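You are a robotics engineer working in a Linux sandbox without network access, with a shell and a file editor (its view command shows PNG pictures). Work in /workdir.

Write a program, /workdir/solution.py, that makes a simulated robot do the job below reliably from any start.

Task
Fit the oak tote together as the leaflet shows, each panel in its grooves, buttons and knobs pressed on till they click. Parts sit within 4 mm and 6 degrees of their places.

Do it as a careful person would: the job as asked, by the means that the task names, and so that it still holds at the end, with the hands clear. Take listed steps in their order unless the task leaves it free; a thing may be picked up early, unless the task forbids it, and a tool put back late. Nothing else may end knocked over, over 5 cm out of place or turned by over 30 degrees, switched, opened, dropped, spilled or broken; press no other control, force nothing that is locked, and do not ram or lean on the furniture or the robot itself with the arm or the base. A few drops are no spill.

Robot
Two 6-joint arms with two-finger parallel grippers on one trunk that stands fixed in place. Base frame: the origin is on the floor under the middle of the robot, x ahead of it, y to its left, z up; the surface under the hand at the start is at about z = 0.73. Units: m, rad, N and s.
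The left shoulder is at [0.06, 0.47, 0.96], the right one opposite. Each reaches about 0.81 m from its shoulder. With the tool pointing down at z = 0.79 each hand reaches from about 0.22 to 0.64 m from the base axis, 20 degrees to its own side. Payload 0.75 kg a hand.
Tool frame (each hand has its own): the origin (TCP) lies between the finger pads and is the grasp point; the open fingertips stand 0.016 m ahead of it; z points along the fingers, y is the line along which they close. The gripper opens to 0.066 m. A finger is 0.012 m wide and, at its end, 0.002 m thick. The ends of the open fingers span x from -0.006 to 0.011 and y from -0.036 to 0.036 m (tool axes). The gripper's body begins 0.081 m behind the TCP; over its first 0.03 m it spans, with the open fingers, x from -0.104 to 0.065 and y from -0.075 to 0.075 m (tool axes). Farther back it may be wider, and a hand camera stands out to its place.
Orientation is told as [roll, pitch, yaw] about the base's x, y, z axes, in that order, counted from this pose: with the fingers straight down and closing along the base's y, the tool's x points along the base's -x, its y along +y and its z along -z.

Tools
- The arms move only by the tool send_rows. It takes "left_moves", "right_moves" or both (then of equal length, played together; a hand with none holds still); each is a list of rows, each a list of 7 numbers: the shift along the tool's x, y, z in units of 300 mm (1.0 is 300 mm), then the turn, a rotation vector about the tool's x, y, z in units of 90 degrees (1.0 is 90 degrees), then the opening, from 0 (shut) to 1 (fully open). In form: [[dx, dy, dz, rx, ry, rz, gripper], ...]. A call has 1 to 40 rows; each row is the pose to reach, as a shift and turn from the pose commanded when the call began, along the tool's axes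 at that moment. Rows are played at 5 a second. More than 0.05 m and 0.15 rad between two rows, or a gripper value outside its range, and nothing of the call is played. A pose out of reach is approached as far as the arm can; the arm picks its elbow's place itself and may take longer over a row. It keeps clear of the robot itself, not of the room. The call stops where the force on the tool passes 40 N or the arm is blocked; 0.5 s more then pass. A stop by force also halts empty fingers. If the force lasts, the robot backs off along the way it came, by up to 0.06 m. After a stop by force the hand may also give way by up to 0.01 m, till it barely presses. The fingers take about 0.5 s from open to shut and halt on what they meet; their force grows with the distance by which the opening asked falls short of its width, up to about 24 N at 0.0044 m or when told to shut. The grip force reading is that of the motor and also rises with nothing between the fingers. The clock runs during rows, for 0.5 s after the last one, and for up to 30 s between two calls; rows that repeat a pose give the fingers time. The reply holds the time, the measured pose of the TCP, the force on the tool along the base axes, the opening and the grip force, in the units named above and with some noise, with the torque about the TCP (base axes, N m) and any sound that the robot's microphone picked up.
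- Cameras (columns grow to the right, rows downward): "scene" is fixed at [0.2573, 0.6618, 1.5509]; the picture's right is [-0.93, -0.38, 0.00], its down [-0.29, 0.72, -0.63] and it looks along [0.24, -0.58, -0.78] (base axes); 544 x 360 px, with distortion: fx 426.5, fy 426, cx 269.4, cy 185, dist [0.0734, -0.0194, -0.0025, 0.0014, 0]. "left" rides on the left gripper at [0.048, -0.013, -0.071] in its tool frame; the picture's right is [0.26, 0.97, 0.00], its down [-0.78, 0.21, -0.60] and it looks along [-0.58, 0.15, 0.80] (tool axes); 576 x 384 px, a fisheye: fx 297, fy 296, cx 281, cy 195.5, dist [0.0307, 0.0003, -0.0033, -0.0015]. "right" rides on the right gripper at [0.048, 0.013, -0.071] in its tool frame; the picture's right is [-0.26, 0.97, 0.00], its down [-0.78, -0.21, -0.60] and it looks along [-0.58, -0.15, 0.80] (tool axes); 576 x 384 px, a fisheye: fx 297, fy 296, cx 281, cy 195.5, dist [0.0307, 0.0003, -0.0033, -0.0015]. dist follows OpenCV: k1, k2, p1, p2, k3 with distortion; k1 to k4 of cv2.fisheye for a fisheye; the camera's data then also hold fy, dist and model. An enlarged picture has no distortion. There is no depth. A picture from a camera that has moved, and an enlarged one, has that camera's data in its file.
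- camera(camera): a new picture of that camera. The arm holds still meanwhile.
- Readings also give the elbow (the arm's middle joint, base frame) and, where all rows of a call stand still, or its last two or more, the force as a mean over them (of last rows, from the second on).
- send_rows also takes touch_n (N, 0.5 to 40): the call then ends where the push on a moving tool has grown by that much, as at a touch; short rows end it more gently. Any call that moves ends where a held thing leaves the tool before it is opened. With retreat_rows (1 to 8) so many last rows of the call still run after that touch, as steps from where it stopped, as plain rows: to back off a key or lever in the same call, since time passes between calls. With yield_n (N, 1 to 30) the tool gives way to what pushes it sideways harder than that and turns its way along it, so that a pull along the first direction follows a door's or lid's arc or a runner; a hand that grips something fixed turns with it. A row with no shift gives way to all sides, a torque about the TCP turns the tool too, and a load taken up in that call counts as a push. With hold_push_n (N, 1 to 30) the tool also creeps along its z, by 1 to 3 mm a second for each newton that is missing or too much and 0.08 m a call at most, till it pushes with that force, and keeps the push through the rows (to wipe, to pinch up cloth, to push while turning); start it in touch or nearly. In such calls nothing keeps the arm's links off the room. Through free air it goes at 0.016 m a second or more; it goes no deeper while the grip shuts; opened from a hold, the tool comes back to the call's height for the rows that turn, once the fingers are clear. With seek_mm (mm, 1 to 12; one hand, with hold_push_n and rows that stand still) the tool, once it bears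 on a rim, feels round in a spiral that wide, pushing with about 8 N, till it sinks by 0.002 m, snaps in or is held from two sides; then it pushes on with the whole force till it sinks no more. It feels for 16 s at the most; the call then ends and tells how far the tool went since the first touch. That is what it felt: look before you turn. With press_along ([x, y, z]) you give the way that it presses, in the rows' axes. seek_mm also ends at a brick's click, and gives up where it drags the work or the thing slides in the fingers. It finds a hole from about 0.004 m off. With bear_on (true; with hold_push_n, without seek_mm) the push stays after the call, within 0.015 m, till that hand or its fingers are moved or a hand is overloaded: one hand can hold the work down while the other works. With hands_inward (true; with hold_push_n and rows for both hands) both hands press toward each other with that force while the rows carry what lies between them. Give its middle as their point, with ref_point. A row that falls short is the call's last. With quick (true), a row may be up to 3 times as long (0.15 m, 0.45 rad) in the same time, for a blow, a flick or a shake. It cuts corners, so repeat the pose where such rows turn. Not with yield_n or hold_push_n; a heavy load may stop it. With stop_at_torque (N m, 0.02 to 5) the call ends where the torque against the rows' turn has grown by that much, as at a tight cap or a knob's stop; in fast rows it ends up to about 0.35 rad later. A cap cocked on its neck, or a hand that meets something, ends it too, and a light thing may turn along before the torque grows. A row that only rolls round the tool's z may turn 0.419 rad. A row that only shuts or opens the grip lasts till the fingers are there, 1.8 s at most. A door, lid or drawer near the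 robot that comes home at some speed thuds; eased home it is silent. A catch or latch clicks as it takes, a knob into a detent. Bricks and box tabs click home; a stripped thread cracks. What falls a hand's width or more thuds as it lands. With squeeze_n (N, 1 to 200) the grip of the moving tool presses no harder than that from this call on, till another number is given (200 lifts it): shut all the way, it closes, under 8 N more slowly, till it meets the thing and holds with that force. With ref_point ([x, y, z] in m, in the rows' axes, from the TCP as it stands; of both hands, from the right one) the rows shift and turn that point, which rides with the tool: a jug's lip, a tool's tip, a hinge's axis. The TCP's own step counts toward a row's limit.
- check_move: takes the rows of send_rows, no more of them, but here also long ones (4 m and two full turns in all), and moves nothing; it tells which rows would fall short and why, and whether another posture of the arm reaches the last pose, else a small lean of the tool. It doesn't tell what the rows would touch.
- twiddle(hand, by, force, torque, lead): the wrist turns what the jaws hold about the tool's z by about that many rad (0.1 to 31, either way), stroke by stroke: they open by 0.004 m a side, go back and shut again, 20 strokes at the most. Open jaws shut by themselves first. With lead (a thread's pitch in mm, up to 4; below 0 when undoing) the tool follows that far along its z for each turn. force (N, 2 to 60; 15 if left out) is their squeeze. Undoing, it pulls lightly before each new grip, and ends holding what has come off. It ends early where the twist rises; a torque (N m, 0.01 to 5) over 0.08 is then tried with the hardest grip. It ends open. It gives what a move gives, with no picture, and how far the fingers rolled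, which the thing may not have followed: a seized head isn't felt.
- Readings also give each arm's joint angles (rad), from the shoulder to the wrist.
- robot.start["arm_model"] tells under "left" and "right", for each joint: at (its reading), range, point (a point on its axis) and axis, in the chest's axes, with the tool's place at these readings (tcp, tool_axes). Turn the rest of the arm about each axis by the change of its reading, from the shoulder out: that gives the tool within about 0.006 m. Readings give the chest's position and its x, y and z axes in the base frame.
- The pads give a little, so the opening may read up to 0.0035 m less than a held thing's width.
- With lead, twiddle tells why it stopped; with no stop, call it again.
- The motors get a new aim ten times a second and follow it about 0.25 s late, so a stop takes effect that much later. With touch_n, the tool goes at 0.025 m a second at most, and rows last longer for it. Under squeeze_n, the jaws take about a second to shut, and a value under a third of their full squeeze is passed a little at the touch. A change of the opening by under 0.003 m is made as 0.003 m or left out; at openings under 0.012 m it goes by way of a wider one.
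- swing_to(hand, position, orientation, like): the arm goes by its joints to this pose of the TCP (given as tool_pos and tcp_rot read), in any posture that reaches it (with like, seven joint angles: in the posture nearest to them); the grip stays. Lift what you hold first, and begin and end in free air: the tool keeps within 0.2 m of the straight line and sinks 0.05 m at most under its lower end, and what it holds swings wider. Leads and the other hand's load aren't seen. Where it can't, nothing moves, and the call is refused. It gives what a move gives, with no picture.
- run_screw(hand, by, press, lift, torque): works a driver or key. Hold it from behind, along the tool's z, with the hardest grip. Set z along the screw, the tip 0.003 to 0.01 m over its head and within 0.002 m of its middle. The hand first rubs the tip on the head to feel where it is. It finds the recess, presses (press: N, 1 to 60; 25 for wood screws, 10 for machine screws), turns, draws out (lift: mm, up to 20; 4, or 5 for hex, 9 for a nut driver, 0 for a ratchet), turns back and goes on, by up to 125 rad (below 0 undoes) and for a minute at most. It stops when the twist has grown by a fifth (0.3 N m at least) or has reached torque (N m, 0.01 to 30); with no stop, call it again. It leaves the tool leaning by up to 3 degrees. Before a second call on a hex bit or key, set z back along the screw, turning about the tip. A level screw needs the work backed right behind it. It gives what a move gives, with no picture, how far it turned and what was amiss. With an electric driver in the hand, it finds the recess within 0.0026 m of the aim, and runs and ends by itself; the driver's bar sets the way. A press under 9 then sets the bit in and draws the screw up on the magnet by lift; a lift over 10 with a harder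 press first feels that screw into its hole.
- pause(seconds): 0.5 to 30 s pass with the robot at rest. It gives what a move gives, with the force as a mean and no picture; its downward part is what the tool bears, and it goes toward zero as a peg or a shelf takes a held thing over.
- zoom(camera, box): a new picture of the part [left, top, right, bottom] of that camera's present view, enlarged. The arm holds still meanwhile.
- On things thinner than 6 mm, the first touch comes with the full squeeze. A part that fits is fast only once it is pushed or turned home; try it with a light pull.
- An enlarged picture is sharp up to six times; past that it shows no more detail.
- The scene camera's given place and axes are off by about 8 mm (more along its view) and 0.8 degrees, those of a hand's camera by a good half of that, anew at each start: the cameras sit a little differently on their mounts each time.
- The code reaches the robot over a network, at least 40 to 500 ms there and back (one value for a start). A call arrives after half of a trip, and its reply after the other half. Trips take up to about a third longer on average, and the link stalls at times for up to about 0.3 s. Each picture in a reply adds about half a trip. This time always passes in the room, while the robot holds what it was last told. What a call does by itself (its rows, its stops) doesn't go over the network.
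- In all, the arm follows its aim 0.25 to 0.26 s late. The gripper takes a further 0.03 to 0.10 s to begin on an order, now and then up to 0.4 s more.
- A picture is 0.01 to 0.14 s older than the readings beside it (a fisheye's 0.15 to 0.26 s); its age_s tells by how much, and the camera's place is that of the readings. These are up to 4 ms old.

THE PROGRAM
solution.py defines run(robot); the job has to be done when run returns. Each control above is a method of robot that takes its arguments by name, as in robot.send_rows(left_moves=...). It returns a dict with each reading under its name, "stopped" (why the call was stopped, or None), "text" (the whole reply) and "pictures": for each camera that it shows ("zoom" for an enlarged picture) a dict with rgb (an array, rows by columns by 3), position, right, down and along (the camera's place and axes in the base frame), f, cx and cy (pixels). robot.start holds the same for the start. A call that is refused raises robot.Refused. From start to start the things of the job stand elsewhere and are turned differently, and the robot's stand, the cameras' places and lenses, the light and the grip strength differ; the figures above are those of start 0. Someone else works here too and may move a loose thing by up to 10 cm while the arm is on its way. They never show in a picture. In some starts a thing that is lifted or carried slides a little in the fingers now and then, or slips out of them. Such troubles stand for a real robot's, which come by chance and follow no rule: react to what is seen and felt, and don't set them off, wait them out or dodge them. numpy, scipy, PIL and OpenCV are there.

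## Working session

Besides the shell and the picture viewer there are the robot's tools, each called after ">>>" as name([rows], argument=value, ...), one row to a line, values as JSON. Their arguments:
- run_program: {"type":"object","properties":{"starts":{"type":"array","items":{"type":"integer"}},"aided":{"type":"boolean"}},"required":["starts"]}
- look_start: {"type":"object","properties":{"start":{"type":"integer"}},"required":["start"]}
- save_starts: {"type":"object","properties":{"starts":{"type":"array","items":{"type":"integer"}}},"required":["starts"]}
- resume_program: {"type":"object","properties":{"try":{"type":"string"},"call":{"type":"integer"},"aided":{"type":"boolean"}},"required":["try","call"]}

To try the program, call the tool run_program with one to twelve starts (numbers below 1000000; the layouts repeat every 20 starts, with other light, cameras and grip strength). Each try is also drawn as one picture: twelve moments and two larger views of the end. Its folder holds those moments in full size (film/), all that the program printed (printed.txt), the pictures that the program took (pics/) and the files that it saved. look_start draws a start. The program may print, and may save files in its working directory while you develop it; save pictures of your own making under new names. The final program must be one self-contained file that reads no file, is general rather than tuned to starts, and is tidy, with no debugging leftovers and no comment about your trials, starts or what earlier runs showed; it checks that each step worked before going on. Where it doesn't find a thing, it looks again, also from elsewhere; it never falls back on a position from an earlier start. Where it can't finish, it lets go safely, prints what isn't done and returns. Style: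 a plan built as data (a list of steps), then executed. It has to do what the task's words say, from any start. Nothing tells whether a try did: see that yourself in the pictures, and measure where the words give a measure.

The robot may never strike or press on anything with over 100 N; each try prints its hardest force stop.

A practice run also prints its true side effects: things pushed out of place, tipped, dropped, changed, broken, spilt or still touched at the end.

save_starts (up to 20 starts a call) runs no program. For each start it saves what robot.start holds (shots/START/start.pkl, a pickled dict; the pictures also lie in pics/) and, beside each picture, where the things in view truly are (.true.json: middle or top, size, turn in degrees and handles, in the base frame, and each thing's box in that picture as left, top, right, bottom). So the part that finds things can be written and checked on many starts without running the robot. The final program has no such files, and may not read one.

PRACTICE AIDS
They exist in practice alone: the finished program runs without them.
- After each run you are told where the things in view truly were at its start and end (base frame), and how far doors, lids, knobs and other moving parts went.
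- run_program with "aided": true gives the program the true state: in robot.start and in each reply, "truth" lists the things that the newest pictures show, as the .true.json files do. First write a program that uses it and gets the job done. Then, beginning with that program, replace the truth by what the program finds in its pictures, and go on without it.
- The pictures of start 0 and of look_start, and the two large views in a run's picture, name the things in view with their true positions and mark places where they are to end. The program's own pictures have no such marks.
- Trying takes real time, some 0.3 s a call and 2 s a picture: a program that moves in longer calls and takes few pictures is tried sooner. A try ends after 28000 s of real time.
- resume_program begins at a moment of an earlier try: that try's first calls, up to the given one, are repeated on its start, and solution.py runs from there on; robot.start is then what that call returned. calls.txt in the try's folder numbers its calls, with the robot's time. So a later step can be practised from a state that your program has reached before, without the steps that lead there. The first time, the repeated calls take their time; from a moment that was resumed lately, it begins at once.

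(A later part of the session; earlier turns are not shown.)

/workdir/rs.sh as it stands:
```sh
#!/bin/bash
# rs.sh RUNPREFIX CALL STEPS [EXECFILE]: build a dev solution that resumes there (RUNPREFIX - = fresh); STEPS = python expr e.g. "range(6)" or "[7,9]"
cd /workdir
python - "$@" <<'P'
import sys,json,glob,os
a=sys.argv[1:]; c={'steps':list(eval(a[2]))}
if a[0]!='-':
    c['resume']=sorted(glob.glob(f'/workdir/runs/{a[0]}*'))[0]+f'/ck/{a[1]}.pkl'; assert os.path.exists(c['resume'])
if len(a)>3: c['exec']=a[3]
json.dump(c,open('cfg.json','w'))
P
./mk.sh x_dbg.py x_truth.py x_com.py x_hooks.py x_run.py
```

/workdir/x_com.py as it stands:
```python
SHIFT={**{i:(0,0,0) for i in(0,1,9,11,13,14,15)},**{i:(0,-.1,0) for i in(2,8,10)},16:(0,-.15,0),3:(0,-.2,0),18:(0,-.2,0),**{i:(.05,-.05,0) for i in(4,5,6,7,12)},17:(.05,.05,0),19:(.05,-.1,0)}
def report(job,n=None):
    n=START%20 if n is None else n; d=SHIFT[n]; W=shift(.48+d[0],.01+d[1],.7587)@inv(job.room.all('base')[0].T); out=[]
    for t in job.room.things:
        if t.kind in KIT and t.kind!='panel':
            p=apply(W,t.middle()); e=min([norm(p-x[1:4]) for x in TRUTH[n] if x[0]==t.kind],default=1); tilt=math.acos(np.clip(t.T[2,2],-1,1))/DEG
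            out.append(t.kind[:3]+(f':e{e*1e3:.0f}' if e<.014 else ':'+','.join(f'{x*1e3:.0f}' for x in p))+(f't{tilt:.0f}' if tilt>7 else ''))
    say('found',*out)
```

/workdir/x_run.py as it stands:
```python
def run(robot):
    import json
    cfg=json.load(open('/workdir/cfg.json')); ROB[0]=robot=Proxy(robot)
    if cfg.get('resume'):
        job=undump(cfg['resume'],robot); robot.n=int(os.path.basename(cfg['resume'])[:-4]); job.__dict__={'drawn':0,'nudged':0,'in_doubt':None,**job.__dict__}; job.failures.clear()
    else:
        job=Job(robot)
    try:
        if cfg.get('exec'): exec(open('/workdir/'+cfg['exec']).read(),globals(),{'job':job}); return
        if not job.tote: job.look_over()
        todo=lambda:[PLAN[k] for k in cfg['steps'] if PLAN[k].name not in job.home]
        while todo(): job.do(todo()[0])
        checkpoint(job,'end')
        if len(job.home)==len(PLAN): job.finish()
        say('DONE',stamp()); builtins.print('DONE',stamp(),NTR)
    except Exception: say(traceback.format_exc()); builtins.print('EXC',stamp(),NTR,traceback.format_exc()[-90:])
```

```bash
cd /workdir; cat src/h_plan.py
```

```text
# --------------------------------------------------------------------------------------
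# Choosing grasps: which hand picks a part up, whether it is passed on, and which hand fits it
# --------------------------------------------------------------------------------------
PINCH = np.array([3, 0, 7]) * MM   # the middle of the pads' touch, in the tool's frame
TIP = np.array([6, 0, 16]) * MM     # where the shut fingers touch what they press on
STANDOFF = 45 * MM
PASSING, RESTING = 4.0, 6.0        # the costs of one handover and of setting a part down to take it anew
GRAZING = 30.0                     # the cost of a pick at which the roomy boxes round the hand cut into something
TILTS = (-45, -30, -15, 0, 15, 25, 35, 45, 55, 65, 78, 90, 102, 115, 128, 140)


def grasp(point, heading, tilt, roll=0):
    R = about(0, roll * DEG) @ about(2, heading * DEG) @ about(1, -tilt * DEG) @ TOOL_DOWN
    return pose(R, np.array(point) * MM - R @ PINCH)


def in_holder(thing):
    return thing.kind in HOLDERS and thing.T[2, 2] > 0.99


def backed(T, distance):
    return T @ shift(z=-distance)


class Closing:
    """A way of shutting the fingers on a part: askew, so that it turns to the pads; higher up; with less play; or
    after lowering them on either side of it, where there is no room to come in along the fingers."""

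    def __init__(self, roll=0, yaw=0, higher=0, slack=9.5, lowered=False):
        self.skew = twist(np.r_[0, 0, 0, roll * DEG, 0, yaw * DEG], PINCH)
        self.higher, self.slack, self.lowered = higher * MM, slack * MM, lowered
        self.askew = bool(roll or yaw)
        self.cost = abs(roll) / 5 + abs(yaw) / 8 + higher / 7 + (9.5 - slack) / 5 + 2.5 * lowered

    def tool(self, T):
        return moved(T, UP * self.higher) @ self.skew

    def before(self, T, distance):
        """The tool's pose at some distance on its way in to T."""
        return moved(T, UP * distance) if self.lowered else backed(T, distance)


PLAIN, RAISED, SHUT = Closing(), Closing(higher=3.5), Closing(slack=0)
CLOSINGS = sorted((Closing(roll, yaw, higher, slack, lowered)
                   for higher, roll, lowered in itertools.product((0, 3.5), (0, -12, 12), (False, True))
                   for yaw, slack in ((0, 9.5), (0, 5.5), (-18, 9.5), (18, 9.5))), key=lambda closing: closing.cost)


class Handling:
    """The grasps of one kind of part, as tool poses in its frame, with what each costs when fitting the part.

    `lift` is the way up after a pick, `alike` holds the turns that leave the part as it is, `rests` the sides that
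    may be uppermost when it is set down, each with a cost, `leans` the angles by which it may then still have to tip,
    and `drops` the heights above its place from which it may be left to slide home."""

    def __init__(self, kind, grasps, lift, alike, rests=(), leans=(0,), drops=(0,)):
        self.bulk, self.extent = SHAPES[kind].bulk, SHAPES[kind].extent
        self.lift, self.alike, self.rests, self.leans, self.drops = lift * MM, alike, rests, leans, np.array(drops) * MM
        G, costs = (np.array(x) for x in zip(*grasps))
        fits = BODY.bulk.at(G).gap(self.bulk) > 6 * MM
        self.G, self.costs, self.rows = G[fits], costs[fits], {}

    def width(self, G):
        return np.ptp(G[..., :3, 1] @ self.extent.T, axis=-1)

    def opening(self, G, closing=PLAIN):
        return self.width(G) + 2 * closing.slack

    def cost(self, G):
        """The cost of the listed grasp that is most like G."""
        return self.costs[np.argmin(np.linalg.norm(self.G[:, :3, 3] - G[:3, 3], axis=1) + 0.05 * turn_between(self.G, G))]

    def risk(self, G):
        """A cost for holding the part near an end, where a little slip would lose it."""
        lo, hi = self.extent.min(0), self.extent.max(0)
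        off_middle = G[..., :3, :3] @ PINCH + G[..., :3, 3] - (lo + hi) / 2
        return 2 * np.sum((off_middle / np.maximum((hi - lo) / 2, 0.015)) ** 2, -1)

    def restings(self, G):
        """The ways to set the part down from grasp G: their cost, its pose when let go and its pose at rest."""
        for up, cost in self.rests:
            if abs(up @ G[:3, 1]) < 0.125 + 0.25 * abs(up[2]) and up @ G[:3, 2] < -0.3:
                R = axes_from(up, G[:3, 1]).T
                for lean in self.leans:
                    yield cost + abs(lean) / 15, self.grounded(about(1, lean * DEG) @ R), self.grounded(R)

    def grounded(self, R):
        """The pose in which the part, so turned, touches the level plane at the origin with its middle above it."""
        points = self.extent @ R.T
        return pose(R, -np.r_[(points.min(0) + points.max(0))[:2] / 2, points[:, 2].min()])

    def passes_from(self, G):
        """The cost of handing the part over between grasp G and each listed grasp."""
        gaps, some = np.zeros(len(self.G)), np.flatnonzero(self.G[:, :3, 2] @ G[:3, 2] < 0.5)
        others, open_hand = self.G[some], hand_boxes(self.opening(G))
        coming = hand_boxes(self.opening(others)).at(np.array([others, backed(others, 0.02)]))
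        leaving = open_hand.at(G) + open_hand.at(backed(G, 0.02))
        gaps[some] = np.minimum(coming.gap(hand_boxes(self.width(G)).at(G), 0.012).min(0),
                                hand_boxes(self.width(others)).at(others).gap(leaving, 0.012))
        return np.where(gaps > 2.5 * MM, PASSING + 4 * (1 - gaps / 0.012) ** 2, NEVER)

    def passed(self, values):
        """For each listed grasp, the least cost by way of a handover to a hand whose grasps have these values."""
        best = np.full(len(values), NEVER)
        order = np.argsort(values)[:(values < NEVER).sum()]
        for k in np.r_[order[:25], order[25::1 + len(order) // 35]]:
            if k not in self.rows:
                self.rows[k] = self.passes_from(self.G[k])
            best = np.minimum(best, self.rows[k] + values[k])
        return best


def post_grasps(heights):
    return [(grasp((0, 0, h), a, t), h / 60 + (abs(t - 25) / 40) ** 2 + (t < 0))
            for a in (0, 90, 180, 270) for t in TILTS for h in heights]


def panel_grasps():
    """Grasps all over the panel, and some at its upper corners for the farthest reach."""
    ways = list(itertools.product((-40, -28, -14, 0, 14, 28, 40), (-15, 0, 16, 25), (0, 180),
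                                  (-45, -30, -15, 0, 8, 15, 25, 35, 45, 55, 65, 75, 82, 90, 115, 140)))
    ways += [(x, z, 90 + 90 * np.sign(x), t) for x in (-46, -40, 40, 46) for z in (22, 29) for t in (60, 67, 71, 75, 79)]
    return [(grasp((x, 0, z), a, t), abs(x) / 60 + min(abs(t - 15) / 40, 1.3) ** 2 + (t < 0)) for x, z, a, t in ways]


def bar_grasps():
    return [(grasp((x, 0, 0), a, t, roll), abs(x) / 40 + (abs(t - 15) / 40) ** 2 + (t < 0) + roll % 180 / 45)
            for a in (0, 180) for t in TILTS[:-4] for x in (-58, -25, 0, 25, 58) for roll in (0, 90, 180, 270)]


def cap_grasps(height, middle):
    """Grasps from above to fit it by, and others, end to end too, by which to turn it over."""
    return ([(grasp((0, 0, height), a, t), (abs(t - 15) / 35) ** 2)
             for a in range(0, 360, 15) for t in (-20, 0, 10, 20, 30, 40, 50)]
            + [(grasp((0, 0, middle), a, t), NEVER)
               for a in range(0, 360, 15) for t in (-150, -120, -90, -60, 65, 78, 90, 102, 115, 130, 138, 146, 160, 180)]
            + [(grasp((0, 0, middle), a, t, 90), NEVER) for a in (0, 180) for t in range(0, 360, 15)])


FLANKS = [(side, 0) for side in (EX, -EX, EY, -EY)]
CAP_RESTS = [(EZ, 0)] + [(T[:3, 0], 4) for T in turns(24)]
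HANDLING = {
    "tall post": Handling("tall post", post_grasps((30, 65, 95, 122)), 30, turns(2), FLANKS),
    "corner post": Handling("corner post", post_grasps((14, 35, 55)), 30, turns(1), FLANKS + [(EZ, 1)]),
    "panel": Handling("panel", panel_grasps(), 45, turns(2), [(EZ, 40), (-EZ, 40), (EX, 60), (-EX, 60)],
                      drops=(0, 12, 24, 34, 44, 52, 59)),
    "bar": Handling("bar", bar_grasps(), 25, np.concatenate([turns(2), turns(2) @ pose(about(0, math.pi))]),
                    [(side, 0) for side in (EY, -EY, EZ, -EZ)]),
    "button": Handling("button", cap_grasps(12.5, 8), 25, turns(24), CAP_RESTS, (0, -22, 22)),
    "knob": Handling("knob", cap_grasps(15, 11), 25, turns(24), CAP_RESTS, (0, -22, 22)),
}
MEETING_TURNS = pose(Rotation.random(900, random_state=0).as_matrix())
MEETING_POINTS = [(x, y, z) for x in (0.3, 0.38) for y in (-0.1, 0, 0.1) for z in (0.92, 0.99, 1.06)]
POINTING = np.array([grasp((0, 0, 0), heading, tilt) for heading in range(0, 360, 15) for tilt in (5, 20, 35, 50, 62)])
STRETCHES, RUN_UP = np.arange(1, 7) * 10 * MM, 16 * MM   # how far a part may be nudged, and from how far off


def nudges(thing):
    """The ways to push a low part along: where the fingertips meet it, their way, and its poses after STRETCHES."""
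    middle, corners, sizes = thing.middle(), thing.corners(), np.ptp(thing.shape.extent, axis=0)
    lengthwise, inertia = thing.T[:3, sizes.argmax()], np.mean(np.sum((corners - middle)[:, :2] ** 2, 1))
    sides = upright(middle, math.atan2(lengthwise[1], lengthwise[0])) @ turns(12 if thing.kind in TINTS else 4)
    for side in sides if np.ptp(corners[:, 2]) < 0.045 else ():
        depth, width, _ = -apply(inv(side), corners).min(0)
        for aside in (-0.6, 0, 0.6) if width > 0.03 else (0,):
            point, way, motions = apply(side, (-depth, aside * width, 0)), side[:3, 0], [np.eye(4)]
            for done in STRETCHES - STRETCHES[0]:
                lever = (point + way * done - apply(motions[-1], middle)) * (1, 1, 0)
                turn = np.cross(lever, way) / (inertia + lever @ lever)
                motions.append(twist(np.r_[way, turn] * STRETCHES[0], point + way * done) @ motions[-1])
            yield point + np.outer((-0.2, 0.31), UP) * sizes.min(), way, np.array(motions[1:]) @ thing.T


class Planner:
    def __init__(self, room):
        self.room = room

    def access(self, arm, tools, widths, obstacles, rise, closing=PLAIN, margin=1.5 * MM, spare=-0.08):
        """Cost of working with the tool at each of these poses: coming in open, and going up by `rise` shut."""
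        costs, q = np.full(len(tools), NEVER), arm.posture(tools)
        askant = closing.lowered & (np.abs(tools[:, 2, 1]) > 0.2)
        some = np.flatnonzero((arm.chain.room(q) > spare) & (tools[:, 2, 2] < 0.3) & ~askant)
        tools = tools[some]
        q = arm.posture(np.array([closing.before(tools, STANDOFF * share) for share in (0, 0.5, 1)]
                                 + [moved(tools, UP * rise * share) for share in (0.33, 0.67, 1)]))
        room = arm.chain.room(q).min(0)
        ok = (room > spare) & (np.ptp(q, axis=0).max(-1) < 0.9 + 3 * rise)
        if ok.any():
            shut = np.broadcast_to(widths, costs.shape)[some[ok]]
            gap = arm.boxes(q[:, ok], shut + np.repeat([[2 * closing.slack], [0]], 3, 0), False).gap(obstacles, 0.012).min(0)
            cramped = (1 - gap / 0.012) ** 2 + 2 * np.maximum(1 - gap / (4 * MM), 0) + GRAZING * (gap < -MM)
            stretched = 2 * np.maximum(1 - room[ok] / 0.3, 0) ** 2 + 30 * np.maximum(0.05 - room[ok], 0)
            costs[some[ok]] = np.where(gap > margin, cramped + stretched, NEVER)
        return costs

    def picks(self, arm, thing, obstacles, enough=1.2):
        """For each listed grasp, the cost of picking the part up and the best closing; `enough` ends the search."""
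        how = HANDLING[thing.kind]
        costs, widths, tools, rise = [], how.width(how.G), thing.T @ how.G, self.room.way_up(thing, how.lift)
        for closing in itertools.takewhile(lambda closing: not (closing.askew and in_holder(thing)), CLOSINGS):
            if costs and np.min(costs) < closing.cost + enough:
                break
            cocking = 6 * (closing.askew and thing.kind in TINTS)
            costs.append(closing.cost + cocking + self.access(arm, closing.tool(tools), widths, obstacles,
                                                              rise, closing, -4 * MM))
        return np.min(costs, 0), [CLOSINGS[k] for k in np.argmin(costs, 0)]

    def easiest_pick(self, thing, obstacles):
        nearer = min(self.room.arms, key=lambda arm: norm(thing.middle() - arm.chain.shoulder))
        cost = self.picks(nearer, thing, obstacles, 2)[0].min()
        return cost if cost < 3 else min(cost, self.picks(nearer.partner, thing, obstacles, 2)[0].min())

    def pushes(self, thing, obstacles):
        """The nudges that a hand can give a part: the cost, the part as it then lies, the arm and the tool's way."""
        bulk, nearest = thing.shape.bulk, min(thing.T[0, 3], self.room.mat.corners()[:, 0].min() + 0.02)
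        lowest = (POINTING[:, 2, :3] @ FINGER_CORNERS.T).min(1)
        tips = pose(POINTING, np.c_[-POINTING[:, :2, :3] @ TIP, -lowest])
        for points, way, poses in nudges(thing):
            free = bulk.at(poses).gap(obstacles) > min(bulk.at(thing.T).gap(obstacles), 0) - 3 * MM
            starts = np.concatenate([moved(tips, point - way * RUN_UP) for point in points])
            hands = {arm: self.access(arm, starts, 0, obstacles + bulk.at(thing.T), 0, SHUT, -3 * MM)
                     for arm in self.room.arms}
            for stretch, T in zip(STRETCHES[np.logical_and.accumulate(free & (poses[:, 0, 3] >= nearest))], poses):
                ends = moved(starts, way * (RUN_UP + stretch - 6 * MM))
                for arm, costs in hands.items():
                    some = costs < NEVER
                    costs[some] = np.maximum(costs[some], self.access(arm, ends[some], 0, obstacles, 0, SHUT, -3 * MM))
                arm = min(hands, key=lambda arm: hands[arm].min())
                k = hands[arm].argmin()
                if hands[arm][k] < NEVER:
                    yield hands[arm][k] / 2 + 30 * stretch, Thing(thing.kind, T), arm, (starts[k], ends[k])

    def freeing(self, thing, obstacles, times=2):
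        """The nudges after which a part can be picked up, at once or else after so many of them, with the whole cost."""
        pushes = list(self.pushes(thing, obstacles))
        rest = [self.easiest_pick(after, obstacles) for _, after, *_ in pushes]
        if times > 1 and min(rest, default=0) >= NEVER:
            pushes = pushes[::-1 - len(pushes) // 8]
            rest = [min(map(first, self.freeing(after, obstacles, times - 1)), default=NEVER) for _, after, *_ in pushes]
        return [(cost + more, *push) for (cost, *push), more in zip(pushes, rest) if more < NEVER]

    def fits(self, arm, thing, G, goal, rise):
        """The cost of fitting the part at the goal, by height of letting go, way in which it is alike, and grasp."""
        how, obstacles = HANDLING[thing.kind], self.room.obstacles(without=[thing])
        tools, widths = ((goal @ how.alike)[:, None] @ G).reshape(-1, 4, 4), np.tile(how.width(G), len(how.alike))
        _, distinct, same = np.unique(tools.reshape(-1, 16).round(5), axis=0, return_index=True, return_inverse=True)
        costs = [self.access(arm, moved(tools[distinct], UP * drop), widths[distinct], obstacles, rise - drop)[same.ravel()]
                 + (drop > 0) + drop / 0.02 for drop in how.drops]
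        return np.reshape(costs, (len(costs), len(how.alike), len(G)))

    def direct(self, thing, goal, rise):
        """For each arm and listed grasp, the cost of fitting the part."""
        how, costs = HANDLING[thing.kind], {}
        some = np.flatnonzero(how.costs < NEVER)
        for arm in self.room.arms:
            costs[arm] = how.costs + how.risk(how.G)
            costs[arm][some] += self.fits(arm, thing, how.G[some], goal, rise).min((0, 1))
        return costs

    def values(self, kind, direct, handovers):
        """For each arm and listed grasp, the least cost of fitting the part with up to so many handovers."""
        how, values = HANDLING[kind], direct
        for _ in range(handovers):
            values = {arm: np.minimum(direct[arm], how.risk(how.G) + how.passed(values[arm.partner])) for arm in direct}
        return values

    def resting_place(self, giver, thing, G, values, obstacles, beat=NEVER):
        """The best way, if one costs less than `beat`, to set the part down from grasp G where a hand can take it by a
        grasp of good value: the cost, the part's pose when let go and its pose at rest."""
        how, room, best = HANDLING[thing.kind], self.room, (beat, None, None)
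        restings, least = list(how.restings(G)), RESTING + min(costs.min() for costs in values.values())
        if not restings or least >= beat:
            return best
        spots, options = room.free_spots(thing, obstacles), []
        for extra, released, resting in restings:
            for top, place, crowded in spots:
                T = shift(*place) @ turns(16)
                costs = extra + crowded + self.access(giver, T @ released @ G, how.width(G), obstacles, how.lift)
                costs[~room.bears(top, thing, T @ resting)] = NEVER
                options += [(costs[k], T[k] @ released, T[k] @ resting)
                            for k in np.argsort(costs)[:1 + 2 * (resting[2, 2] < 0.9 or len(how.alike) < 9)]]
        for cost, released, resting in sorted(options, key=first)[:30]:
            for arm in room.arms if cost + least < best[0] else ():
                good = values[arm] < best[0]
                tools, widths = RAISED.tool(resting @ how.G[good]), how.width(how.G[good])
                taking = self.access(arm, tools, widths, obstacles, how.lift) + values[arm][good]
                best = min(best, (RESTING + cost + taking.min(initial=NEVER), released, resting), key=first)
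        return best

    def meeting(self, giver, thing, given, taken):
        """The part's pose in the air at which the other hand can take it over, or None."""
        taker, how = giver.partner, HANDLING[thing.kind]
        middle = (given[:3, 3] + taken[:3, 3]) / 2
        T = np.concatenate([pose(MEETING_TURNS, p - MEETING_TURNS[:, :3, :3] @ middle) for p in MEETING_POINTS])
        cost, postures = 5 * T[:, 2, 3], []
        for arm, G in ((giver, given), (taker, taken)):
            q = arm.posture(np.array([T @ G, backed(T @ G, STANDOFF)]))
            room = arm.chain.room(q).min(0)
            cost += np.where((room > 0.12) & (np.abs(q[1] - q[0]).max(1) < 0.6), 0, NEVER)
            cost += 0.15 * (q[0, :, 3] ** 2 + q[0, :, 5] ** 2) + 3 * np.maximum(0.5 - room, 0)
            postures.append(q)
        order = np.argsort(cost)[:min(150, (cost < NEVER).sum())]
        if not len(order):
            return None
        obstacles = self.room.obstacles(without=[thing])
        boxes = [arm.boxes(q[:, order], how.opening(given), False) for arm, q in zip((giver, taker), postures)]
        gap = np.minimum(boxes[0].gap(obstacles).min(0), boxes[1].gap(obstacles).min(0))
        free = order[np.minimum(gap, how.bulk.at(T[order]).gap(obstacles)) > 0.028]
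        return T[free[0]] if len(free) else None
```

```bash
cd /workdir; cat src/i_hands.py
```

```text
# --------------------------------------------------------------------------------------
# Looking closely, picking up, handing over and letting go
# --------------------------------------------------------------------------------------
class Lost(Trouble):
    """A part is not where it was taken to be."""

    def __init__(self, thing, why):
        super().__init__(f"the {thing.kind} {why}")
        self.thing = thing


GONE, SEEN = 0.17, 0.26   # shares of a thing's edges in the pictures: under one it is not there, over the other it is
STAYED = [np.eye(4)]


def slip(before, after):
    """How much two holds on a part differ: from 1 on, what was planned for one may not do for the other."""
    return max(norm(apply(after @ inv(before), PINCH) - PINCH) / (4 * MM), turn_between(before, after) / (6 * DEG))


class Hands:
    def __init__(self, room):
        self.room, self.planner = room, Planner(room)

    def locate(self, thing, pics, cov, starts=STAYED, pivot=None, guesses=100):
        """Fits a thing to the pictures, without changing where it is taken to be."""
        pivot = thing.middle() if pivot is None else pivot
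        return fit_from(starts, pics, [thing.solid()], self.room.solids([thing]), pivot, cov, guesses)

    def read_grooves(self, thing, pics):
        for pic in pics if thing.kind in GROOVES else ():
            thing.signs += groove_signs(pic, thing, self.room.solids([thing]))

    def check_hold(self, arm):
        thing = arm.held
        if arm.gap < 0.6 * HANDLING[thing.kind].width(inv(arm.hold)) - MM:
            arm.held = None
            raise Lost(thing, "is not between the fingers")

    def find_hold(self, arm, pics, ways):
        """Finds how the held part sits between the pads; it may have swung round, or slid in one of so many ways.
        A round one may also be cocked. Gives the fit."""
        thing, tool = arm.held, arm.tool(next((pic.q for pic in pics if pic.arm is arm), None))
        thing.T, pinch, normal = tool @ arm.hold, apply(tool, PINCH), tool[:3, 1]
        down, pads = unit(normal * normal[2] - UP), Boxes.between([pinch, pinch])
        cocked = 6 if thing.kind in TINTS else 0.6
        close, wide = spread((1.5, 0.4, 1.5), (0.6, 2, 0.6), tool), spread((3.5, 0.4, 3.5), (cocked, 5, cocked), tool)

        def slides(count, lengths):
            return [rot(normal * k * 2 * math.pi / count) @ down * length * MM for k in range(count) for length in lengths]

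        def search(start, cov, shifts=(np.zeros(3),), swings=(0,)):
            starts = np.array([twist(np.r_[d, normal * swing * DEG], pinch) for d in shifts for swing in swings]) @ start
            gaps = thing.shape.bulk.at(starts @ thing.T).gap(pads)
            return self.locate(thing, pics, cov, starts[gaps <= max(7 * MM, gaps.min())], pinch, 80)

        def search_near(start, ways):
            return max(search(start, wide, swings=(0, -11, 11)),
                       search(start, wide, slides(ways, (7, 14, 21, 28))), key=worth)

        still = search(np.eye(4), close)
        found = clearer(still, search_near(np.eye(4), ways)) if ways else still
        if ways and (found is not still or found.score < 0.4):
            swung = search(np.eye(4), wide, [np.zeros(3), 12 * MM * down], range(-90, 91, 9))
            found = max(found, search_near(found.motion, 8), search_near(swung.motion, 8), key=worth)
            found = clearer(still, search(found.motion, close))
        if found.score > SEEN:
            thing.T = found.motion @ thing.T
            arm.hold = inv(tool) @ thing.T
        return found

    def inspect(self, arm, in_doubt=False):
        """Looks at the held part, and from the side as well if it seems to have slipped; tells whether it still sits
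        much as it did."""
        self.check_hold(arm)
        before, thing, T = arm.hold, arm.held, arm.tool()
        pics = [arm.picture(thing.corners(), 0.025)]
        found = self.find_hold(arm, pics, 8)
        in_doubt = in_doubt or found.score < 0.35 or slip(before, arm.hold) > 1
        if in_doubt and self.room.watch(arm.partner, thing.corners(),
                                        [T, backed(T, STANDOFF), moved(T, -UP * 0.03)], T[:3, 1]):
            pics.insert(0, arm.partner.picture(thing.corners(), 0.035))
            seen, arm.hold, rated = arm.hold, before, []
            self.find_hold(arm, pics[:1], 8)
            for arm.hold in (before, seen, arm.hold):
                fits = [self.find_hold(arm, [pic], 0) for pic in pics]
                rated.append((sum(map(worth, fits)), arm.hold, fits[-1]))
            _, arm.hold, found = max(rated, key=first)
        thing.T = arm.tool(pics[-1].q) @ arm.hold
        if found.score > SEEN:
            self.read_grooves(thing, pics[-1:])
        return slip(before, arm.hold) < 1

    def sight(self, arm, thing):
        """Makes sure that a loose part and its neighbours are still there, and finds closely how it lies."""
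        room, close = self.room, 0.025 + thing.size() / 2
        pics = [look_at(room, arm, thing.middle(), 0.3, 0, 20, 0.2)]
        for other in room.standing() if pics[0] else ():
            solids = room.solids([other])
            if other.kind in KIT and not other.placed and showing(pics[0], other, solids) > 0.7:
                if best_fit(pics, solids, other.kind, [other.T], spread(1.5, 1))[0] < GONE:
                    raise Lost(other, "is no longer where it was seen")
        pics += [look_at(room, arm, thing.middle(), 0.19, swing, 28, close) for swing in (-40, 40)]
        pics, solids = [pic for pic in pics if pic], room.solids([thing])
        if thing.kind in TINTS:
            poses = [thing.T] + [T for T in cap_poses(room, thing.kind, thing.middle()) if T[:3, 2] @ thing.T[:3, 2] > 0.8]
        else:
            poses = thing.T @ (turns(12) if thing.kind in TWINS and thing.T[2, 2] < 0.95
                               else TWINS.get(thing.kind, turns(1)))
        score, T = best_fit(pics, solids, thing.kind, poses, spread(2, 2 if thing.T[2, 2] > 0.99 else 5), 80)
        if pics and score < SEEN:
            raise Lost(thing, "is not where it was seen")
        thing.move_to(T)
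        thing.checked = True
        self.read_grooves(thing, pics)

    def take(self, arm, thing, G, doubt, closing=PLAIN):
        """Goes to a part, looks at it closely and shuts the fingers on it; gives its pose in the hand."""
        how, T = HANDLING[thing.kind], closing.tool(thing.T @ G)
        if thing is not arm.partner.held:
            self.room.make_way(arm, [T, closing.before(T, STANDOFF)])
        self.room.set_opening(arm, how.opening(G, closing))
        self.room.go(arm, closing.before(T, STANDOFF))
        pics = [arm.picture(thing.corners(), 0.018)]
        found = self.locate(thing, pics, doubt, guesses=150)
        if found.score < 0.4:
            nudges = [twist(v * np.repeat((7 * MM, 6 * DEG), 3), thing.middle()) for v in np.r_[np.eye(6), -np.eye(6)]]
            found = self.locate(thing, pics, doubt, STAYED + nudges, guesses=150)
        if found.score < 0.3:
            raise Lost(thing, "is not where it was seen")
        thing.T = found.motion @ thing.T
        T = closing.tool(thing.T @ G)
        astray = lambda: norm(apply(arm.tool(), PINCH) - apply(T, PINCH))
        stopped = arm.slide(closing.before(T, 0.03), closing.before(T, 0.014), learn=0.7) or arm.slide(T, learn=0.7)
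        for _ in range(2):
            stopped = stopped or 1.5 * MM < astray() < 6 * MM and arm.slide(T, learn=0.7)
        hold = (np.eye(4) if thing.kind in TINTS else closing.skew) @ inv(arm.tool()) @ thing.T
        hold[1, 3] = inv(G)[1, 3]
        if stopped or astray() > 4 * MM or arm.grip(0, 5) or abs(arm.gap - how.width(G)) > 4 * MM:
            arm.grip(how.opening(G, closing), 3)
            arm.trim = np.zeros(6)
            arm.slide(closing.before(arm.tool(), STANDOFF))
            raise Trouble(f"the {arm.name} hand did not get hold of the {thing.kind}")
        return hold

    def pick(self, arm, thing, G, closing):
        thing.checked = False
        arm.hold = self.take(arm, thing, G, spread((2, 2, 1.2), (1.2, 1.2, 2.5)), closing)
        arm.held = thing
        arm.slide(moved(arm.tool(arm.want), UP * self.room.way_up(thing, HANDLING[thing.kind].lift)))
        self.inspect(arm)

    def let_go(self, arm):
        """Opens the fingers and draws the hand back."""
        opening, arm.held = HANDLING[arm.held.kind].opening(inv(arm.hold)), None
        arm.want, arm.drive = arm.q, np.zeros(6)
        arm.grip(arm.gap + 5 * MM, 3)
        arm.grip(opening, 1)
        arm.slide(backed(arm.tool(), STANDOFF))

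    def set_down(self, arm, released, resting):
        """Lowers the held part to the pose `released` and lets go of it there."""
        thing = arm.held
        self.room.make_way(arm, [released @ inv(arm.hold)])
        self.room.go(arm, moved(released, UP * 0.025) @ inv(arm.hold))
        if not self.inspect(arm):
            return
        T = released @ inv(arm.hold)
        arm.slide(moved(T, UP * 6 * MM), learn=0.8)
        for lower in (0, MM, 2.5 * MM):
            arm.slide(moved(T, -UP * lower), pace=3 * MM, learn=0)
            if thing.T[2, 3] < released[2, 3] + 0.4 * MM:
                break
        thing.T = moved(resting, (thing.T - released)[:3, 3] * (1, 1, 0))
        self.let_go(arm)

    def abandon(self, arm):
        """Lets go of the held part as low as may be over a free spot, however it then comes to lie."""
        room, thing, options = self.room, arm.held, []
        turned = np.array([grasp((0, 0, 0), heading, tilt) for heading in range(0, 360, 20) for tilt in range(-45, 66, 10)])
        heights = (turned @ arm.hold)[:, 2] @ np.c_[thing.shape.extent, np.ones(len(thing.shape.extent))].T
        lowest, obstacles = np.minimum(heights.min(1), -12 * MM) - 2 * MM, room.obstacles(without=[thing])
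        for _, point, crowded in room.free_spots(thing, obstacles):
            tools = moved(turned, point - np.outer(lowest, UP))
            costs = crowded + 150 * (heights.mean(1) - lowest) + self.planner.access(arm, tools, arm.gap, obstacles, 0.03)
            costs[thing.shape.bulk.at(tools @ arm.hold).gap(obstacles) < MM] = NEVER
            options.append((costs.min(), tools[costs.argmin()]))
        cost, T = min(options, key=first, default=(NEVER, None))
        if cost >= NEVER:
            raise Trouble(f"no room to let go of the {thing.kind}")
        room.make_way(arm, [T])
        room.go(arm, moved(T, UP * 0.03))
        arm.slide(T, pace=4 * MM)
        self.let_go(arm)
        return thing

    def hand_over(self, giver, G, place):
        """Brings the held part to `place`, where the other hand takes it by grasp G."""
        taker, thing = giver.partner, giver.held
        T = place @ inv(giver.hold)
        self.room.make_way(giver, [T])
        self.room.go(giver, T)
        if self.inspect(giver):
            hold = self.take(taker, thing, G, spread(2.5, 2))
            self.let_go(giver)
            taker.held, taker.hold = thing, hold
            self.inspect(taker)

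    def drag(self, thing, way):
        """Takes a standing part low down and draws it along, without lifting it."""
        room, how, before = self.room, HANDLING[thing.kind], thing.T
        tools, obstacles = thing.T @ how.G, room.obstacles(without=[thing])
        costs = {arm: how.costs + 40 * tools[:, 2, 3] + sum(self.planner.access(arm, T, how.width(how.G), obstacles, 0)
                                                            for T in (tools, moved(tools, way))) for arm in room.idle()}
        arm = min(costs, key=lambda arm: costs[arm].min())
        if costs[arm].min() >= NEVER:
            raise Trouble(f"no hand can draw the {thing.kind} along")
        arm.hold, arm.held = self.take(arm, thing, how.G[costs[arm].argmin()], spread(1.5, 1)), thing
        T = moved(arm.tool(), way)
        for _ in range(4):
            if (T - arm.tool())[:3, 3] @ unit(way) > 2 * MM:
                arm.slide(T, pace=2 * MM, learn=0.6)
        arm.trim = np.zeros(6)
        arm.ease_off()
        self.let_go(arm)
        thing.T = before

    def nudge(self, arm, thing, after, start, end):
        """Pushes a part along with shut fingertips, from one pose of the tool to another."""
        room, clear = self.room, backed(blend(end, start, 0.1), STANDOFF)
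        room.make_way(arm, [start, end, backed(start, STANDOFF), clear])
        room.set_opening(arm, 0)
        room.go(arm, backed(start, STANDOFF))
        if not (arm.slide(backed(start, 0.012), learn=0.7) or arm.slide(start, learn=0.7)):
            arm.slide(end, pace=3 * MM, learn=0)
        thing.T = after.T
        arm.slide(backed(clear, -STANDOFF), clear)
        room.set_opening(arm, FULL_GAP)

    def push(self, thing, most, done):
        """Presses on the top of a part with shut fingers; see Arm.bear_down."""
        room, options = self.room, []
        top = lambda: thing.T[:3, 3] + (UP if thing.kind in TINTS else thing.T[:3, 2]) * thing.shape.extent[:, 2].max()
        tools = pose(POINTING, top() - POINTING[:, :3, :3] @ TIP)
        for arm in room.idle():
            q = arm.posture(np.array([tools, moved(tools, UP * 0.03), backed(moved(tools, UP * 0.01), STANDOFF)]))
            spare, gap = arm.chain.room(q).min(0), arm.boxes(q, 0, False).gap(room.obstacles(without=[thing]), 0.012).min(0)
            costs = 3 * (1 + tools[:, 2, 2]) + 2 * np.maximum(1 - spare / 0.3, 0) ** 2 + 0.1 * np.abs(q[0] - arm.q).sum(1)
            costs[(spare < -0.05) | (gap < MM) | (arm.boxes(q[2], FULL_GAP).gap(room.obstacles()) < 5 * MM)] = NEVER
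            options.append((costs.min(), arm, tools[costs.argmin()]))
        cost, arm, T = min(options, key=first)
        if cost >= NEVER:
            raise Trouble(f"no hand can press on the {thing.kind}")
        room.make_way(arm, [T, backed(T, STANDOFF)])
        room.set_opening(arm, FULL_GAP)
        room.go(arm, backed(moved(T, UP * 0.01), STANDOFF))
        thing.T = self.locate(thing, [arm.picture(thing.corners(), 0.018)], spread((1.5, 1.5, 0.8), 0.7)).motion @ thing.T
        T = pose(T, top() - T[:3, :3] @ TIP)
        room.set_opening(arm, 0)
        room.go(arm, backed(moved(T, UP * 0.01), STANDOFF))
        arm.slide(moved(T, UP * 0.01), learn=0.8)
        arm.slide(moved(T, UP * HOVER), pace=3 * MM)
        arm.edge_in(T, TIP, np.eye(2) / MM, 2 * DEG)
        arm.bear_down(T, TIP, most, lambda height: done(arm, height))
        arm.slide(moved(T, UP * 0.01), backed(moved(T, UP * 0.01), STANDOFF))
        room.set_opening(arm, FULL_GAP)
        return arm
```

```bash
cd /workdir; ./rs.sh - 0 "range(19)"
```

```text
14:53:58
```

>>> run_program(starts=[199,208,212])

```text
start 199: the program ran to its end; ended at 2303 s after 997 calls; force stops 0; side effects: none; picture: runs/048_start199/film.png
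truly, at the start (base frame, m): corner post middle [0.633, 0.285, 0.787], turned -86.0 degrees; corner post middle [0.331, -0.032, 0.787], turned -175.0 degrees; corner post middle [0.657, 0.138, 0.787], turned 110.0 degrees; corner post middle [0.618, 0.084, 0.787], turned -143.0 degrees; tall post middle [0.57, 0.125, 0.835], turned -90.0 degrees; tall post middle [0.57, 0.191, 0.835], turned -90.0 degrees; ply panel middle [0.385, -0.33, 0.778], turned -90.0 degrees; ply panel middle [0.431, -0.33, 0.778], turned -90.0 degrees; ply panel middle [0.477, -0.33, 0.778], turned -90.0 degrees; ply panel middle [0.523, -0.33, 0.778], turned -90.0 degrees; ply panel middle [0.569, -0.33, 0.778], turned -90.0 degrees; ply panel middle [0.615, -0.33, 0.778], turned -90.0 degrees; carrying bar middle [0.321, 0.132, 0.747], turned 100.0 degrees; red button middle [0.481, 0.321, 0.744], turned 108.0 degrees; red button middle [0.663, 0.209, 0.748], turned 14.0 degrees; red button middle [0.416, 0.269, 0.748], turned 97.0 degrees
truly, at the end (base frame, m): corner post middle [0.588, -0.206, 0.791], turned 90.0 degrees; corner post middle [0.587, 0.026, 0.791], turned -179.0 degrees; corner post middle [0.472, -0.206, 0.791], turned 0.0 degrees; corner post middle [0.471, 0.026, 0.791], turned -91.0 degrees; tall post middle [0.588, -0.09, 0.835], turned 91.0 degrees; tall post middle [0.472, -0.09, 0.835], turned -90.0 degrees; ply panel middle [0.53, -0.205, 0.794], turned 0.0 degrees; ply panel middle [0.471, -0.149, 0.794], turned 90.0 degrees; ply panel middle [0.53, 0.026, 0.794], turned 180.0 degrees; ply panel middle [0.471, -0.032, 0.794], turned -90.0 degrees; ply panel middle [0.588, -0.032, 0.794], turned 90.0 degrees; ply panel middle [0.588, -0.148, 0.794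], turned -90.0 degrees; carrying bar middle [0.529, -0.09, 0.909], turned 0.0 degrees; red button middle [0.587, 0.026, 0.84], turned -12.0 degrees; red button middle [0.472, -0.206, 0.84], turned -7.0 degrees; red button middle [0.471, 0.026, 0.84], turned -62.0 degrees
DONE [997 t2302 cpu287 m363] [0]

start 208: the program ran to its end; ended at 2189 s after 1037 calls; force stops 0; side effects: none; picture: runs/048_start208/film.png
truly, at the start (base frame, m): corner post middle [0.629, 0.278, 0.787], turned -24.0 degrees; corner post middle [0.31, 0.328, 0.778], turned -103.0 degrees; corner post middle [0.324, 0.024, 0.787], turned -139.0 degrees; corner post middle [0.607, -0.048, 0.787], turned 32.0 degrees; tall post middle [0.52, 0.125, 0.835], turned -90.0 degrees; tall post middle [0.52, 0.191, 0.835], turned -90.0 degrees; ply panel middle [0.335, -0.33, 0.778], turned -90.0 degrees; ply panel middle [0.381, -0.33, 0.778], turned -90.0 degrees; ply panel middle [0.427, -0.33, 0.778], turned -90.0 degrees; ply panel middle [0.473, -0.33, 0.778], turned -90.0 degrees; ply panel middle [0.519, -0.33, 0.778], turned -90.0 degrees; ply panel middle [0.565, -0.33, 0.778], turned -90.0 degrees; carrying bar middle [0.344, -0.152, 0.749], turned 70.0 degrees; red button middle [0.623, 0.202, 0.748], turned 133.0 degrees; red button middle [0.415, 0.077, 0.748], turned 177.0 degrees; red button middle [0.618, 0.056, 0.748], turned -110.0 degrees
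truly, at the end (base frame, m): corner post middle [0.422, -0.206, 0.791], turned 0.0 degrees; corner post middle [0.538, 0.026, 0.791], turned 178.0 degrees; corner post middle [0.422, 0.026, 0.791], turned -90.0 degrees; corner post middle [0.538, -0.206, 0.791], turned 91.0 degrees; tall post middle [0.422, -0.09, 0.835], turned -90.0 degrees; tall post middle [0.538, -0.09, 0.835], turned -90.0 degrees; ply panel middle [0.48, -0.206, 0.794], turned 0.0 degrees; ply panel middle [0.479, 0.026, 0.794], turned 0.0 degrees; ply panel middle [0.538, -0.032, 0.794], turned -90.0 degrees; ply panel middle [0.422, -0.149, 0.794], turned 90.0 degrees; ply panel middle [0.538, -0.148, 0.794], turned -90.0 degrees; carrying bar middle [0.479, -0.091, 0.909], turned -180.0 degrees; red button middle [0.538, 0.026, 0.84], turned 149.0 degrees; red button middle [0.538, -0.206, 0.84], turned -139.0 degrees; red button middle [0.422, 0.026, 0.84], turned -159.0 degrees; walnut knob middle [0.422, -0.09, 0.932], turned -137.0 degrees
DONE [1037 t2189 cpu374 m363] [1]

start 212: the program ran to its end; ended at 2301 s after 1165 calls; force stops 0; side effects: none; picture: runs/048_start212/film.png
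truly, at the start (base frame, m): corner post middle [0.415, 0.393, 0.748], turned 11.0 degrees; corner post middle [0.452, 0.329, 0.752], turned 142.0 degrees; corner post middle [0.636, -0.028, 0.787], turned 1.0 degrees; corner post middle [0.638, 0.178, 0.787], turned 128.0 degrees; tall post middle [0.57, 0.175, 0.835], turned -90.0 degrees; tall post middle [0.57, 0.241, 0.835], turned -90.0 degrees; ply panel middle [0.385, -0.28, 0.778], turned -90.0 degrees; ply panel middle [0.431, -0.28, 0.778], turned -90.0 degrees; ply panel middle [0.477, -0.28, 0.778], turned -90.0 degrees; ply panel middle [0.523, -0.28, 0.778], turned -90.0 degrees; ply panel middle [0.569, -0.28, 0.778], turned -90.0 degrees; ply panel middle [0.615, -0.28, 0.778], turned -90.0 degrees; carrying bar middle [0.415, 0.066, 0.749], turned -82.0 degrees; red button middle [0.317, 0.063, 0.744], turned 27.0 degrees; red button middle [0.484, 0.28, 0.748], turned -4.0 degrees; red button middle [0.317, 0.163, 0.744], turned 102.0 degrees
truly, at the end (base frame, m): corner post middle [0.472, 0.076, 0.791], turned -91.0 degrees; corner post middle [0.472, -0.156, 0.791], turned 0.0 degrees; corner post middle [0.588, -0.156, 0.791], turned 90.0 degrees; corner post middle [0.588, 0.076, 0.791], turned 180.0 degrees; tall post middle [0.588, -0.04, 0.835], turned 90.0 degrees; tall post middle [0.472, -0.04, 0.835], turned -90.0 degrees; ply panel middle [0.472, -0.099, 0.794], turned 90.0 degrees; ply panel middle [0.472, 0.018, 0.794], turned -90.0 degrees; ply panel middle [0.588, 0.018, 0.794], turned -90.0 degrees; ply panel middle [0.588, -0.099, 0.794], turned -90.0 degrees; ply panel middle [0.53, 0.076, 0.794], turned 0.0 degrees; ply panel middle [0.53, -0.156, 0.794], turned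 -180.0 degrees; carrying bar middle [0.529, -0.04, 0.909], turned 179.0 degrees; red button middle [0.472, -0.156, 0.84], turned 164.0 degrees; red button middle [0.588, 0.076, 0.84], turned -180.0 degrees; red button middle [0.472, 0.076, 0.84], turned -138.0 degrees
DONE [1165 t2301 cpu411 m372] [1]
```

```bash
cd /workdir; for r in runs/048*; do echo $r; grep -n "PRINT\|NUDGE\|ABANDON\|SLIP" $r/out.txt | cut -c1-220; done; grep -n -A25 "STEP 1[78]" runs/048_start212/out.txt | grep "pick\|hand over\|set down\|fit\|STEP" | cut -c1-200;  grep -n -A25 "STEP 1[78]" runs/048_start208/out.txt | grep "pick\|hand over\|set down\|fit\|STEP" | cut -c1-200
```

```text
runs/048_start199
runs/048_start208
136:  hold v82 own SLIP [ 3.2  0.4  5.9 -0.5 -0.9 -0.6] 0.31/7 0.48/16 gap 24.8
137:  hold v83 side SLIP [ 2.9  0.3  5.1  0.3 -1.3 -0.1] 0.31/9 0.57/28 gap 24.8
167:  hold v100 own SLIP [2.  0.5 4.3 0.2 1.2 0.1] 0.58/9 0.70/12 gap 4.9
172:  hold v0 both SLIP [ 6.1 -0.3  3.  -0.4 -3.   0.3] 0.43/11 0.51/14 gap 4.9
174:PRINT [391 t932 cpu196 m363] far left panel: the panel has slipped in the fingers
243:  hold v147 own SLIP [ 4.9 -0.7 17.5  0.3 -1.6 -0.6] 0.41/6 0.44/7 gap 4.9
254:  hold v0 both SLIP [ 1.8  0.7  3.7  0.8 -0.2  0. ] 0.32/6 0.43/13 gap 4.9
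runs/048_start212
168:  hold v95 own SLIP [ 0.  -0.5  7.4  0.  -0.4 -0.6] 0.47/6 0.53/7 gap 4.7
174:  hold v98 own SLIP [ 2.   0.5  3.8  0.4  2.6 -0. ] 0.54/8 0.64/10 gap 4.7
231:  hold v134 own SLIP [11.3  0.  18.4 -1.4 -4.3  0.9] 0.42/7 0.50/10 gap 4.7
232:  hold v135 side SLIP [-1.4 -1.5 -8.9 -0.5 -2.   0.2] 0.24/1 0.65/14 gap 4.7
322:  hold v189 own SLIP [-0.6 -0.3 -1.4 -6.5 -1.6 -2.9] 0.50/7 0.78/13 gap 30.0
495:  hold v293 own SLIP [  0.3  -1.1  -3.4   2.  -15.4  12.1] 0.12/-2 0.36/4 gap 25.7
496:  hold v294 side SLIP [-1.8  0.4 -2.3 -9.9 -0.6  5.8] 0.34/2 0.58/5 gap 25.7
500:  hold v0 both SLIP [  1.2  -1.4   8.   -3.1 -75.4  -5.6] 0.24/1 0.30/3 gap 25.7
502:PRINT [1095 t2164 cpu382 m372] near knob: the knob has slipped in the fingers
504:  hold v297 own SLIP [  7.    1.4   6.   -1.5 -93.9   4.9] 0.24/1 0.59/12 gap 25.7
505:  hold v298 side SLIP [  7.1   0.8   7.9  -5.  -92.6   4.5] 0.36/3 0.65/10 gap 25.7
445:STEP 17 far knob [939 t1913 cpu356 m372]
449-[946 t1930 cpu360 m372] pick right knob [ 402. -165.  738.] p[ 0.  0. 15.] az0 t40   room 0.30
454-[954 t1945 cpu361 m372] fit right p[ 1. -0. 14.] az15 t40 drop 0 room 0.36
487:STEP 18 near knob [1072 t2096 cpu367 m372]
491-[1078 t2109 cpu369 m372] pick right knob [ 717. -178.  744.] p[ 0.  0. 15.] az-30 t50 [-12.   0.] ^ room 0.04
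499-[1089 t2138 cpu375 m372] fit right p[-2. -0. 13.] az6 t38 drop 0 room 0.61
507-[1097 t2164 cpu398 m372] hand over from right p[ 0.  0. 15.] az-90 t30 at [ 313. -100.  990.]
424:STEP 17 far knob [877 t1876 cpu340 m363]
428-[884 t1898 cpu341 m363] pick right knob [ 485. -507.  730.] p[ 0.  0. 15.] az-90 t20   room 0.54
433-[892 t1912 cpu342 m363] fit right p[-1. -0. 14.] az15 t20 drop 0 room 0.43
452:STEP 18 near knob [942 t1985 cpu347 m363]
456-[948 t2012 cpu361 m363] pick right knob [ 272. -411.  743.] p[ 0.  0. 11.] az15 t138  ^ room 0.19
461-[957 t2034 cpu364 m363] set down right at [ 304. -170.  753.] lying 
467-[973 t2074 cpu366 m363] pick right knob [ 305. -170.  752.] p[ 0.  0. 15.] az-15 t50  ^ room 0.33
472-[981 t2095 cpu367 m363] fit right p[-3. -0. 14.] az-1 t51 drop 0 room 0.68
```

```bash
cd /workdir; cat runs/047_start199/printed.txt; ls runs/047_start199 | head; wc -l runs/047_start199/calls.txt; sed -n 150,175p runs/047_start199/calls.txt | cut -c1-150; grep -n "STEP\|pick\|hand over\|set down" runs/048_start199/out.txt | head -24 | cut -c1-160; ls runs/048_start199/ck | sort -n | head -30 | tr '\n' ' '; cat x_com.py | head -80
```

```text
far left post: the left hand was stopped: stopped in row 8 (left hand): the held thing left the tool; the commanded pose is now the measured one
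far left post: the corner post is not between the fingers
near left post: the corner post has slipped in the fingers
near right post: no grasp brings a corner post to its place
near right post: no grasp brings a corner post to its place
near right post: no grasp brings a corner post to its place
near right post: no grasp brings a corner post to its place
near right post: no grasp brings a corner post to its place
near right post: no grasp brings a corner post to its place
near right post: no grasp brings a corner post to its place
near right post: no grasp brings a corner post to its place
near right post: no grasp brings a corner post to its place
near right post: no grasp brings a corner post to its place
Stopped: Trouble('the near right post failed too often'). Not done: near right post, far left panel, far right panel, near left panel, near right panel, left end panel, right end panel, far left button, far right button, near left button, near right button, bar, far knob, near knob
calls.txt
film
film.png
pics
printed.txt
solution.py
310 runs/047_start199/calls.txt
150 415.9 s zoom
151 418.1 s send_rows
152 422.5 s send_rows
153 422.9 s zoom
154 425.6 s send_rows
155 427.7 s send_rows
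156 429.8 s send_rows
157 432.1 s send_rows
158 432.6 s zoom
159 437.5 s send_rows
160 439.3 s send_rows
161 445.9 s send_rows
162 446.3 s zoom
163 450.2 s send_rows
164 450.7 s zoom
165 455.0 s send_rows
166 455.4 s zoom
167 459.4 s send_rows
168 459.8 s zoom
169 472.1 s send_rows
170 472.6 s zoom
171 476.8 s send_rows
172 477.2 s zoom
173 482.8 s send_rows
174 483.2 s zoom
175 486.3 s send_rows
2:STEP 0 far tall post [62 t182 cpu54 m363]
4:[62 t182 cpu55 m363] pick left tall post [565. 121. 759.] p[  0.   0. 122.] az-90 t90   room 0.33
9:[70 t232 cpu56 m363] hand over from left p[ 0.  0. 65.] az90 t65 at [305.  21. 860.]
27:STEP 1 near tall post [107 t321 cpu66 m363]
29:[107 t321 cpu66 m363] pick left tall post [566. 187. 759.] p[ 0.  0. 65.] az180 t45   room 0.35
45:STEP 2 far left post [139 t391 cpu75 m363]
49:[148 t418 cpu77 m363] pick left corner post [326. -35. 756.] p[ 0.  0. 55.] az180 t45   room 0.31
65:STEP 3 far right post [178 t478 cpu87 m363]
69:[185 t499 cpu91 m363] pick left corner post [629. 280. 755.] p[ 0.  0. 55.] az90 t15   room 0.30
74:[195 t518 cpu92 m363] set down left at [347. -59. 756.]  
80:[211 t564 cpu95 m363] pick right corner post [347. -59. 756.] p[ 0.  0. 35.] az-90 t25   room 0.32
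96:STEP 4 near left post [251 t646 cpu105 m363]
100:[257 t664 cpu107 m363] pick left corner post [614.  79. 755.] p[ 0.  0. 55.] az90 t35  ^ room 0.20
116:STEP 5 near right post [291 t733 cpu114 m363]
120:[298 t753 cpu116 m363] pick left corner post [653. 134. 755.] p[ 0.  0. 55.] az180 t55   room 0.12
125:[306 t773 cpu119 m363] set down left at [347. -59. 756.]  
131:[322 t819 cpu122 m363] pick right corner post [348. -59. 756.] p[ 0.  0. 35.] az0 t25   room 0.32
147:STEP 6 far left panel [349 t882 cpu132 m363]
149:[349 t882 cpu135 m363] pick right panel [ 563. -333.  779.] p[-14.   0.   0.] az0 t0   room 0.37
154:[359 t917 cpu138 m363] hand over from right p[46.  0. 22.] az180 t67 at [ 304. -103.  896.]
177:STEP 7 far right panel [406 t1020 cpu149 m363]
179:[406 t1020 cpu150 m363] pick right panel [ 609. -334.  779.] p[ 0.  0. 25.] az180 t35   room 0.27
199:STEP 8 near left panel [453 t1110 cpu159 m363]
201:[453 t1110 cpu164 m363] pick right panel [ 517. -333.  779.] p[14.  0. 25.] az180 t15   room 0.60
62.pkl 70.pkl 83.pkl 105.pkl 107.pkl 115.pkl 137.pkl 139.pkl 148.pkl 158.pkl 176.pkl 178.pkl 185.pkl 195.pkl 204.pkl 211.pkl 219.pkl 249.pkl 251.pkl 257.pkl 267.pkl 289.pkl 291.pkl 298.pkl 306.pkl 315.pkl 322.pkl 330.pkl 347.pkl 349.pkl SHIFT={**{i:(0,0,0) for i in(0,1,9,11,13,14,15)},**{i:(0,-.1,0) for i in(2,8,10)},16:(0,-.15,0),3:(0,-.2,0),18:(0,-.2,0),**{i:(.05,-.05,0) for i in(4,5,6,7,12)},17:(.05,.05,0),19:(.05,-.1,0)}
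def report(job,n=None):
    n=START%20 if n is None else n; d=SHIFT[n]; W=shift(.48+d[0],.01+d[1],.7587)@inv(job.room.all('base')[0].T); out=[]
    for t in job.room.things:
        if t.kind in KIT and t.kind!='panel':
            p=apply(W,t.middle()); e=min([norm(p-x[1:4]) for x in TRUTH[n] if x[0]==t.kind],default=1); tilt=math.acos(np.clip(t.T[2,2],-1,1))/DEG
            out.append(t.kind[:3]+(f':e{e*1e3:.0f}' if e<.014 else ':'+','.join(f'{x*1e3:.0f}' for x in p))+(f't{tilt:.0f}' if tilt>7 else ''))
    say('found',*out)
```

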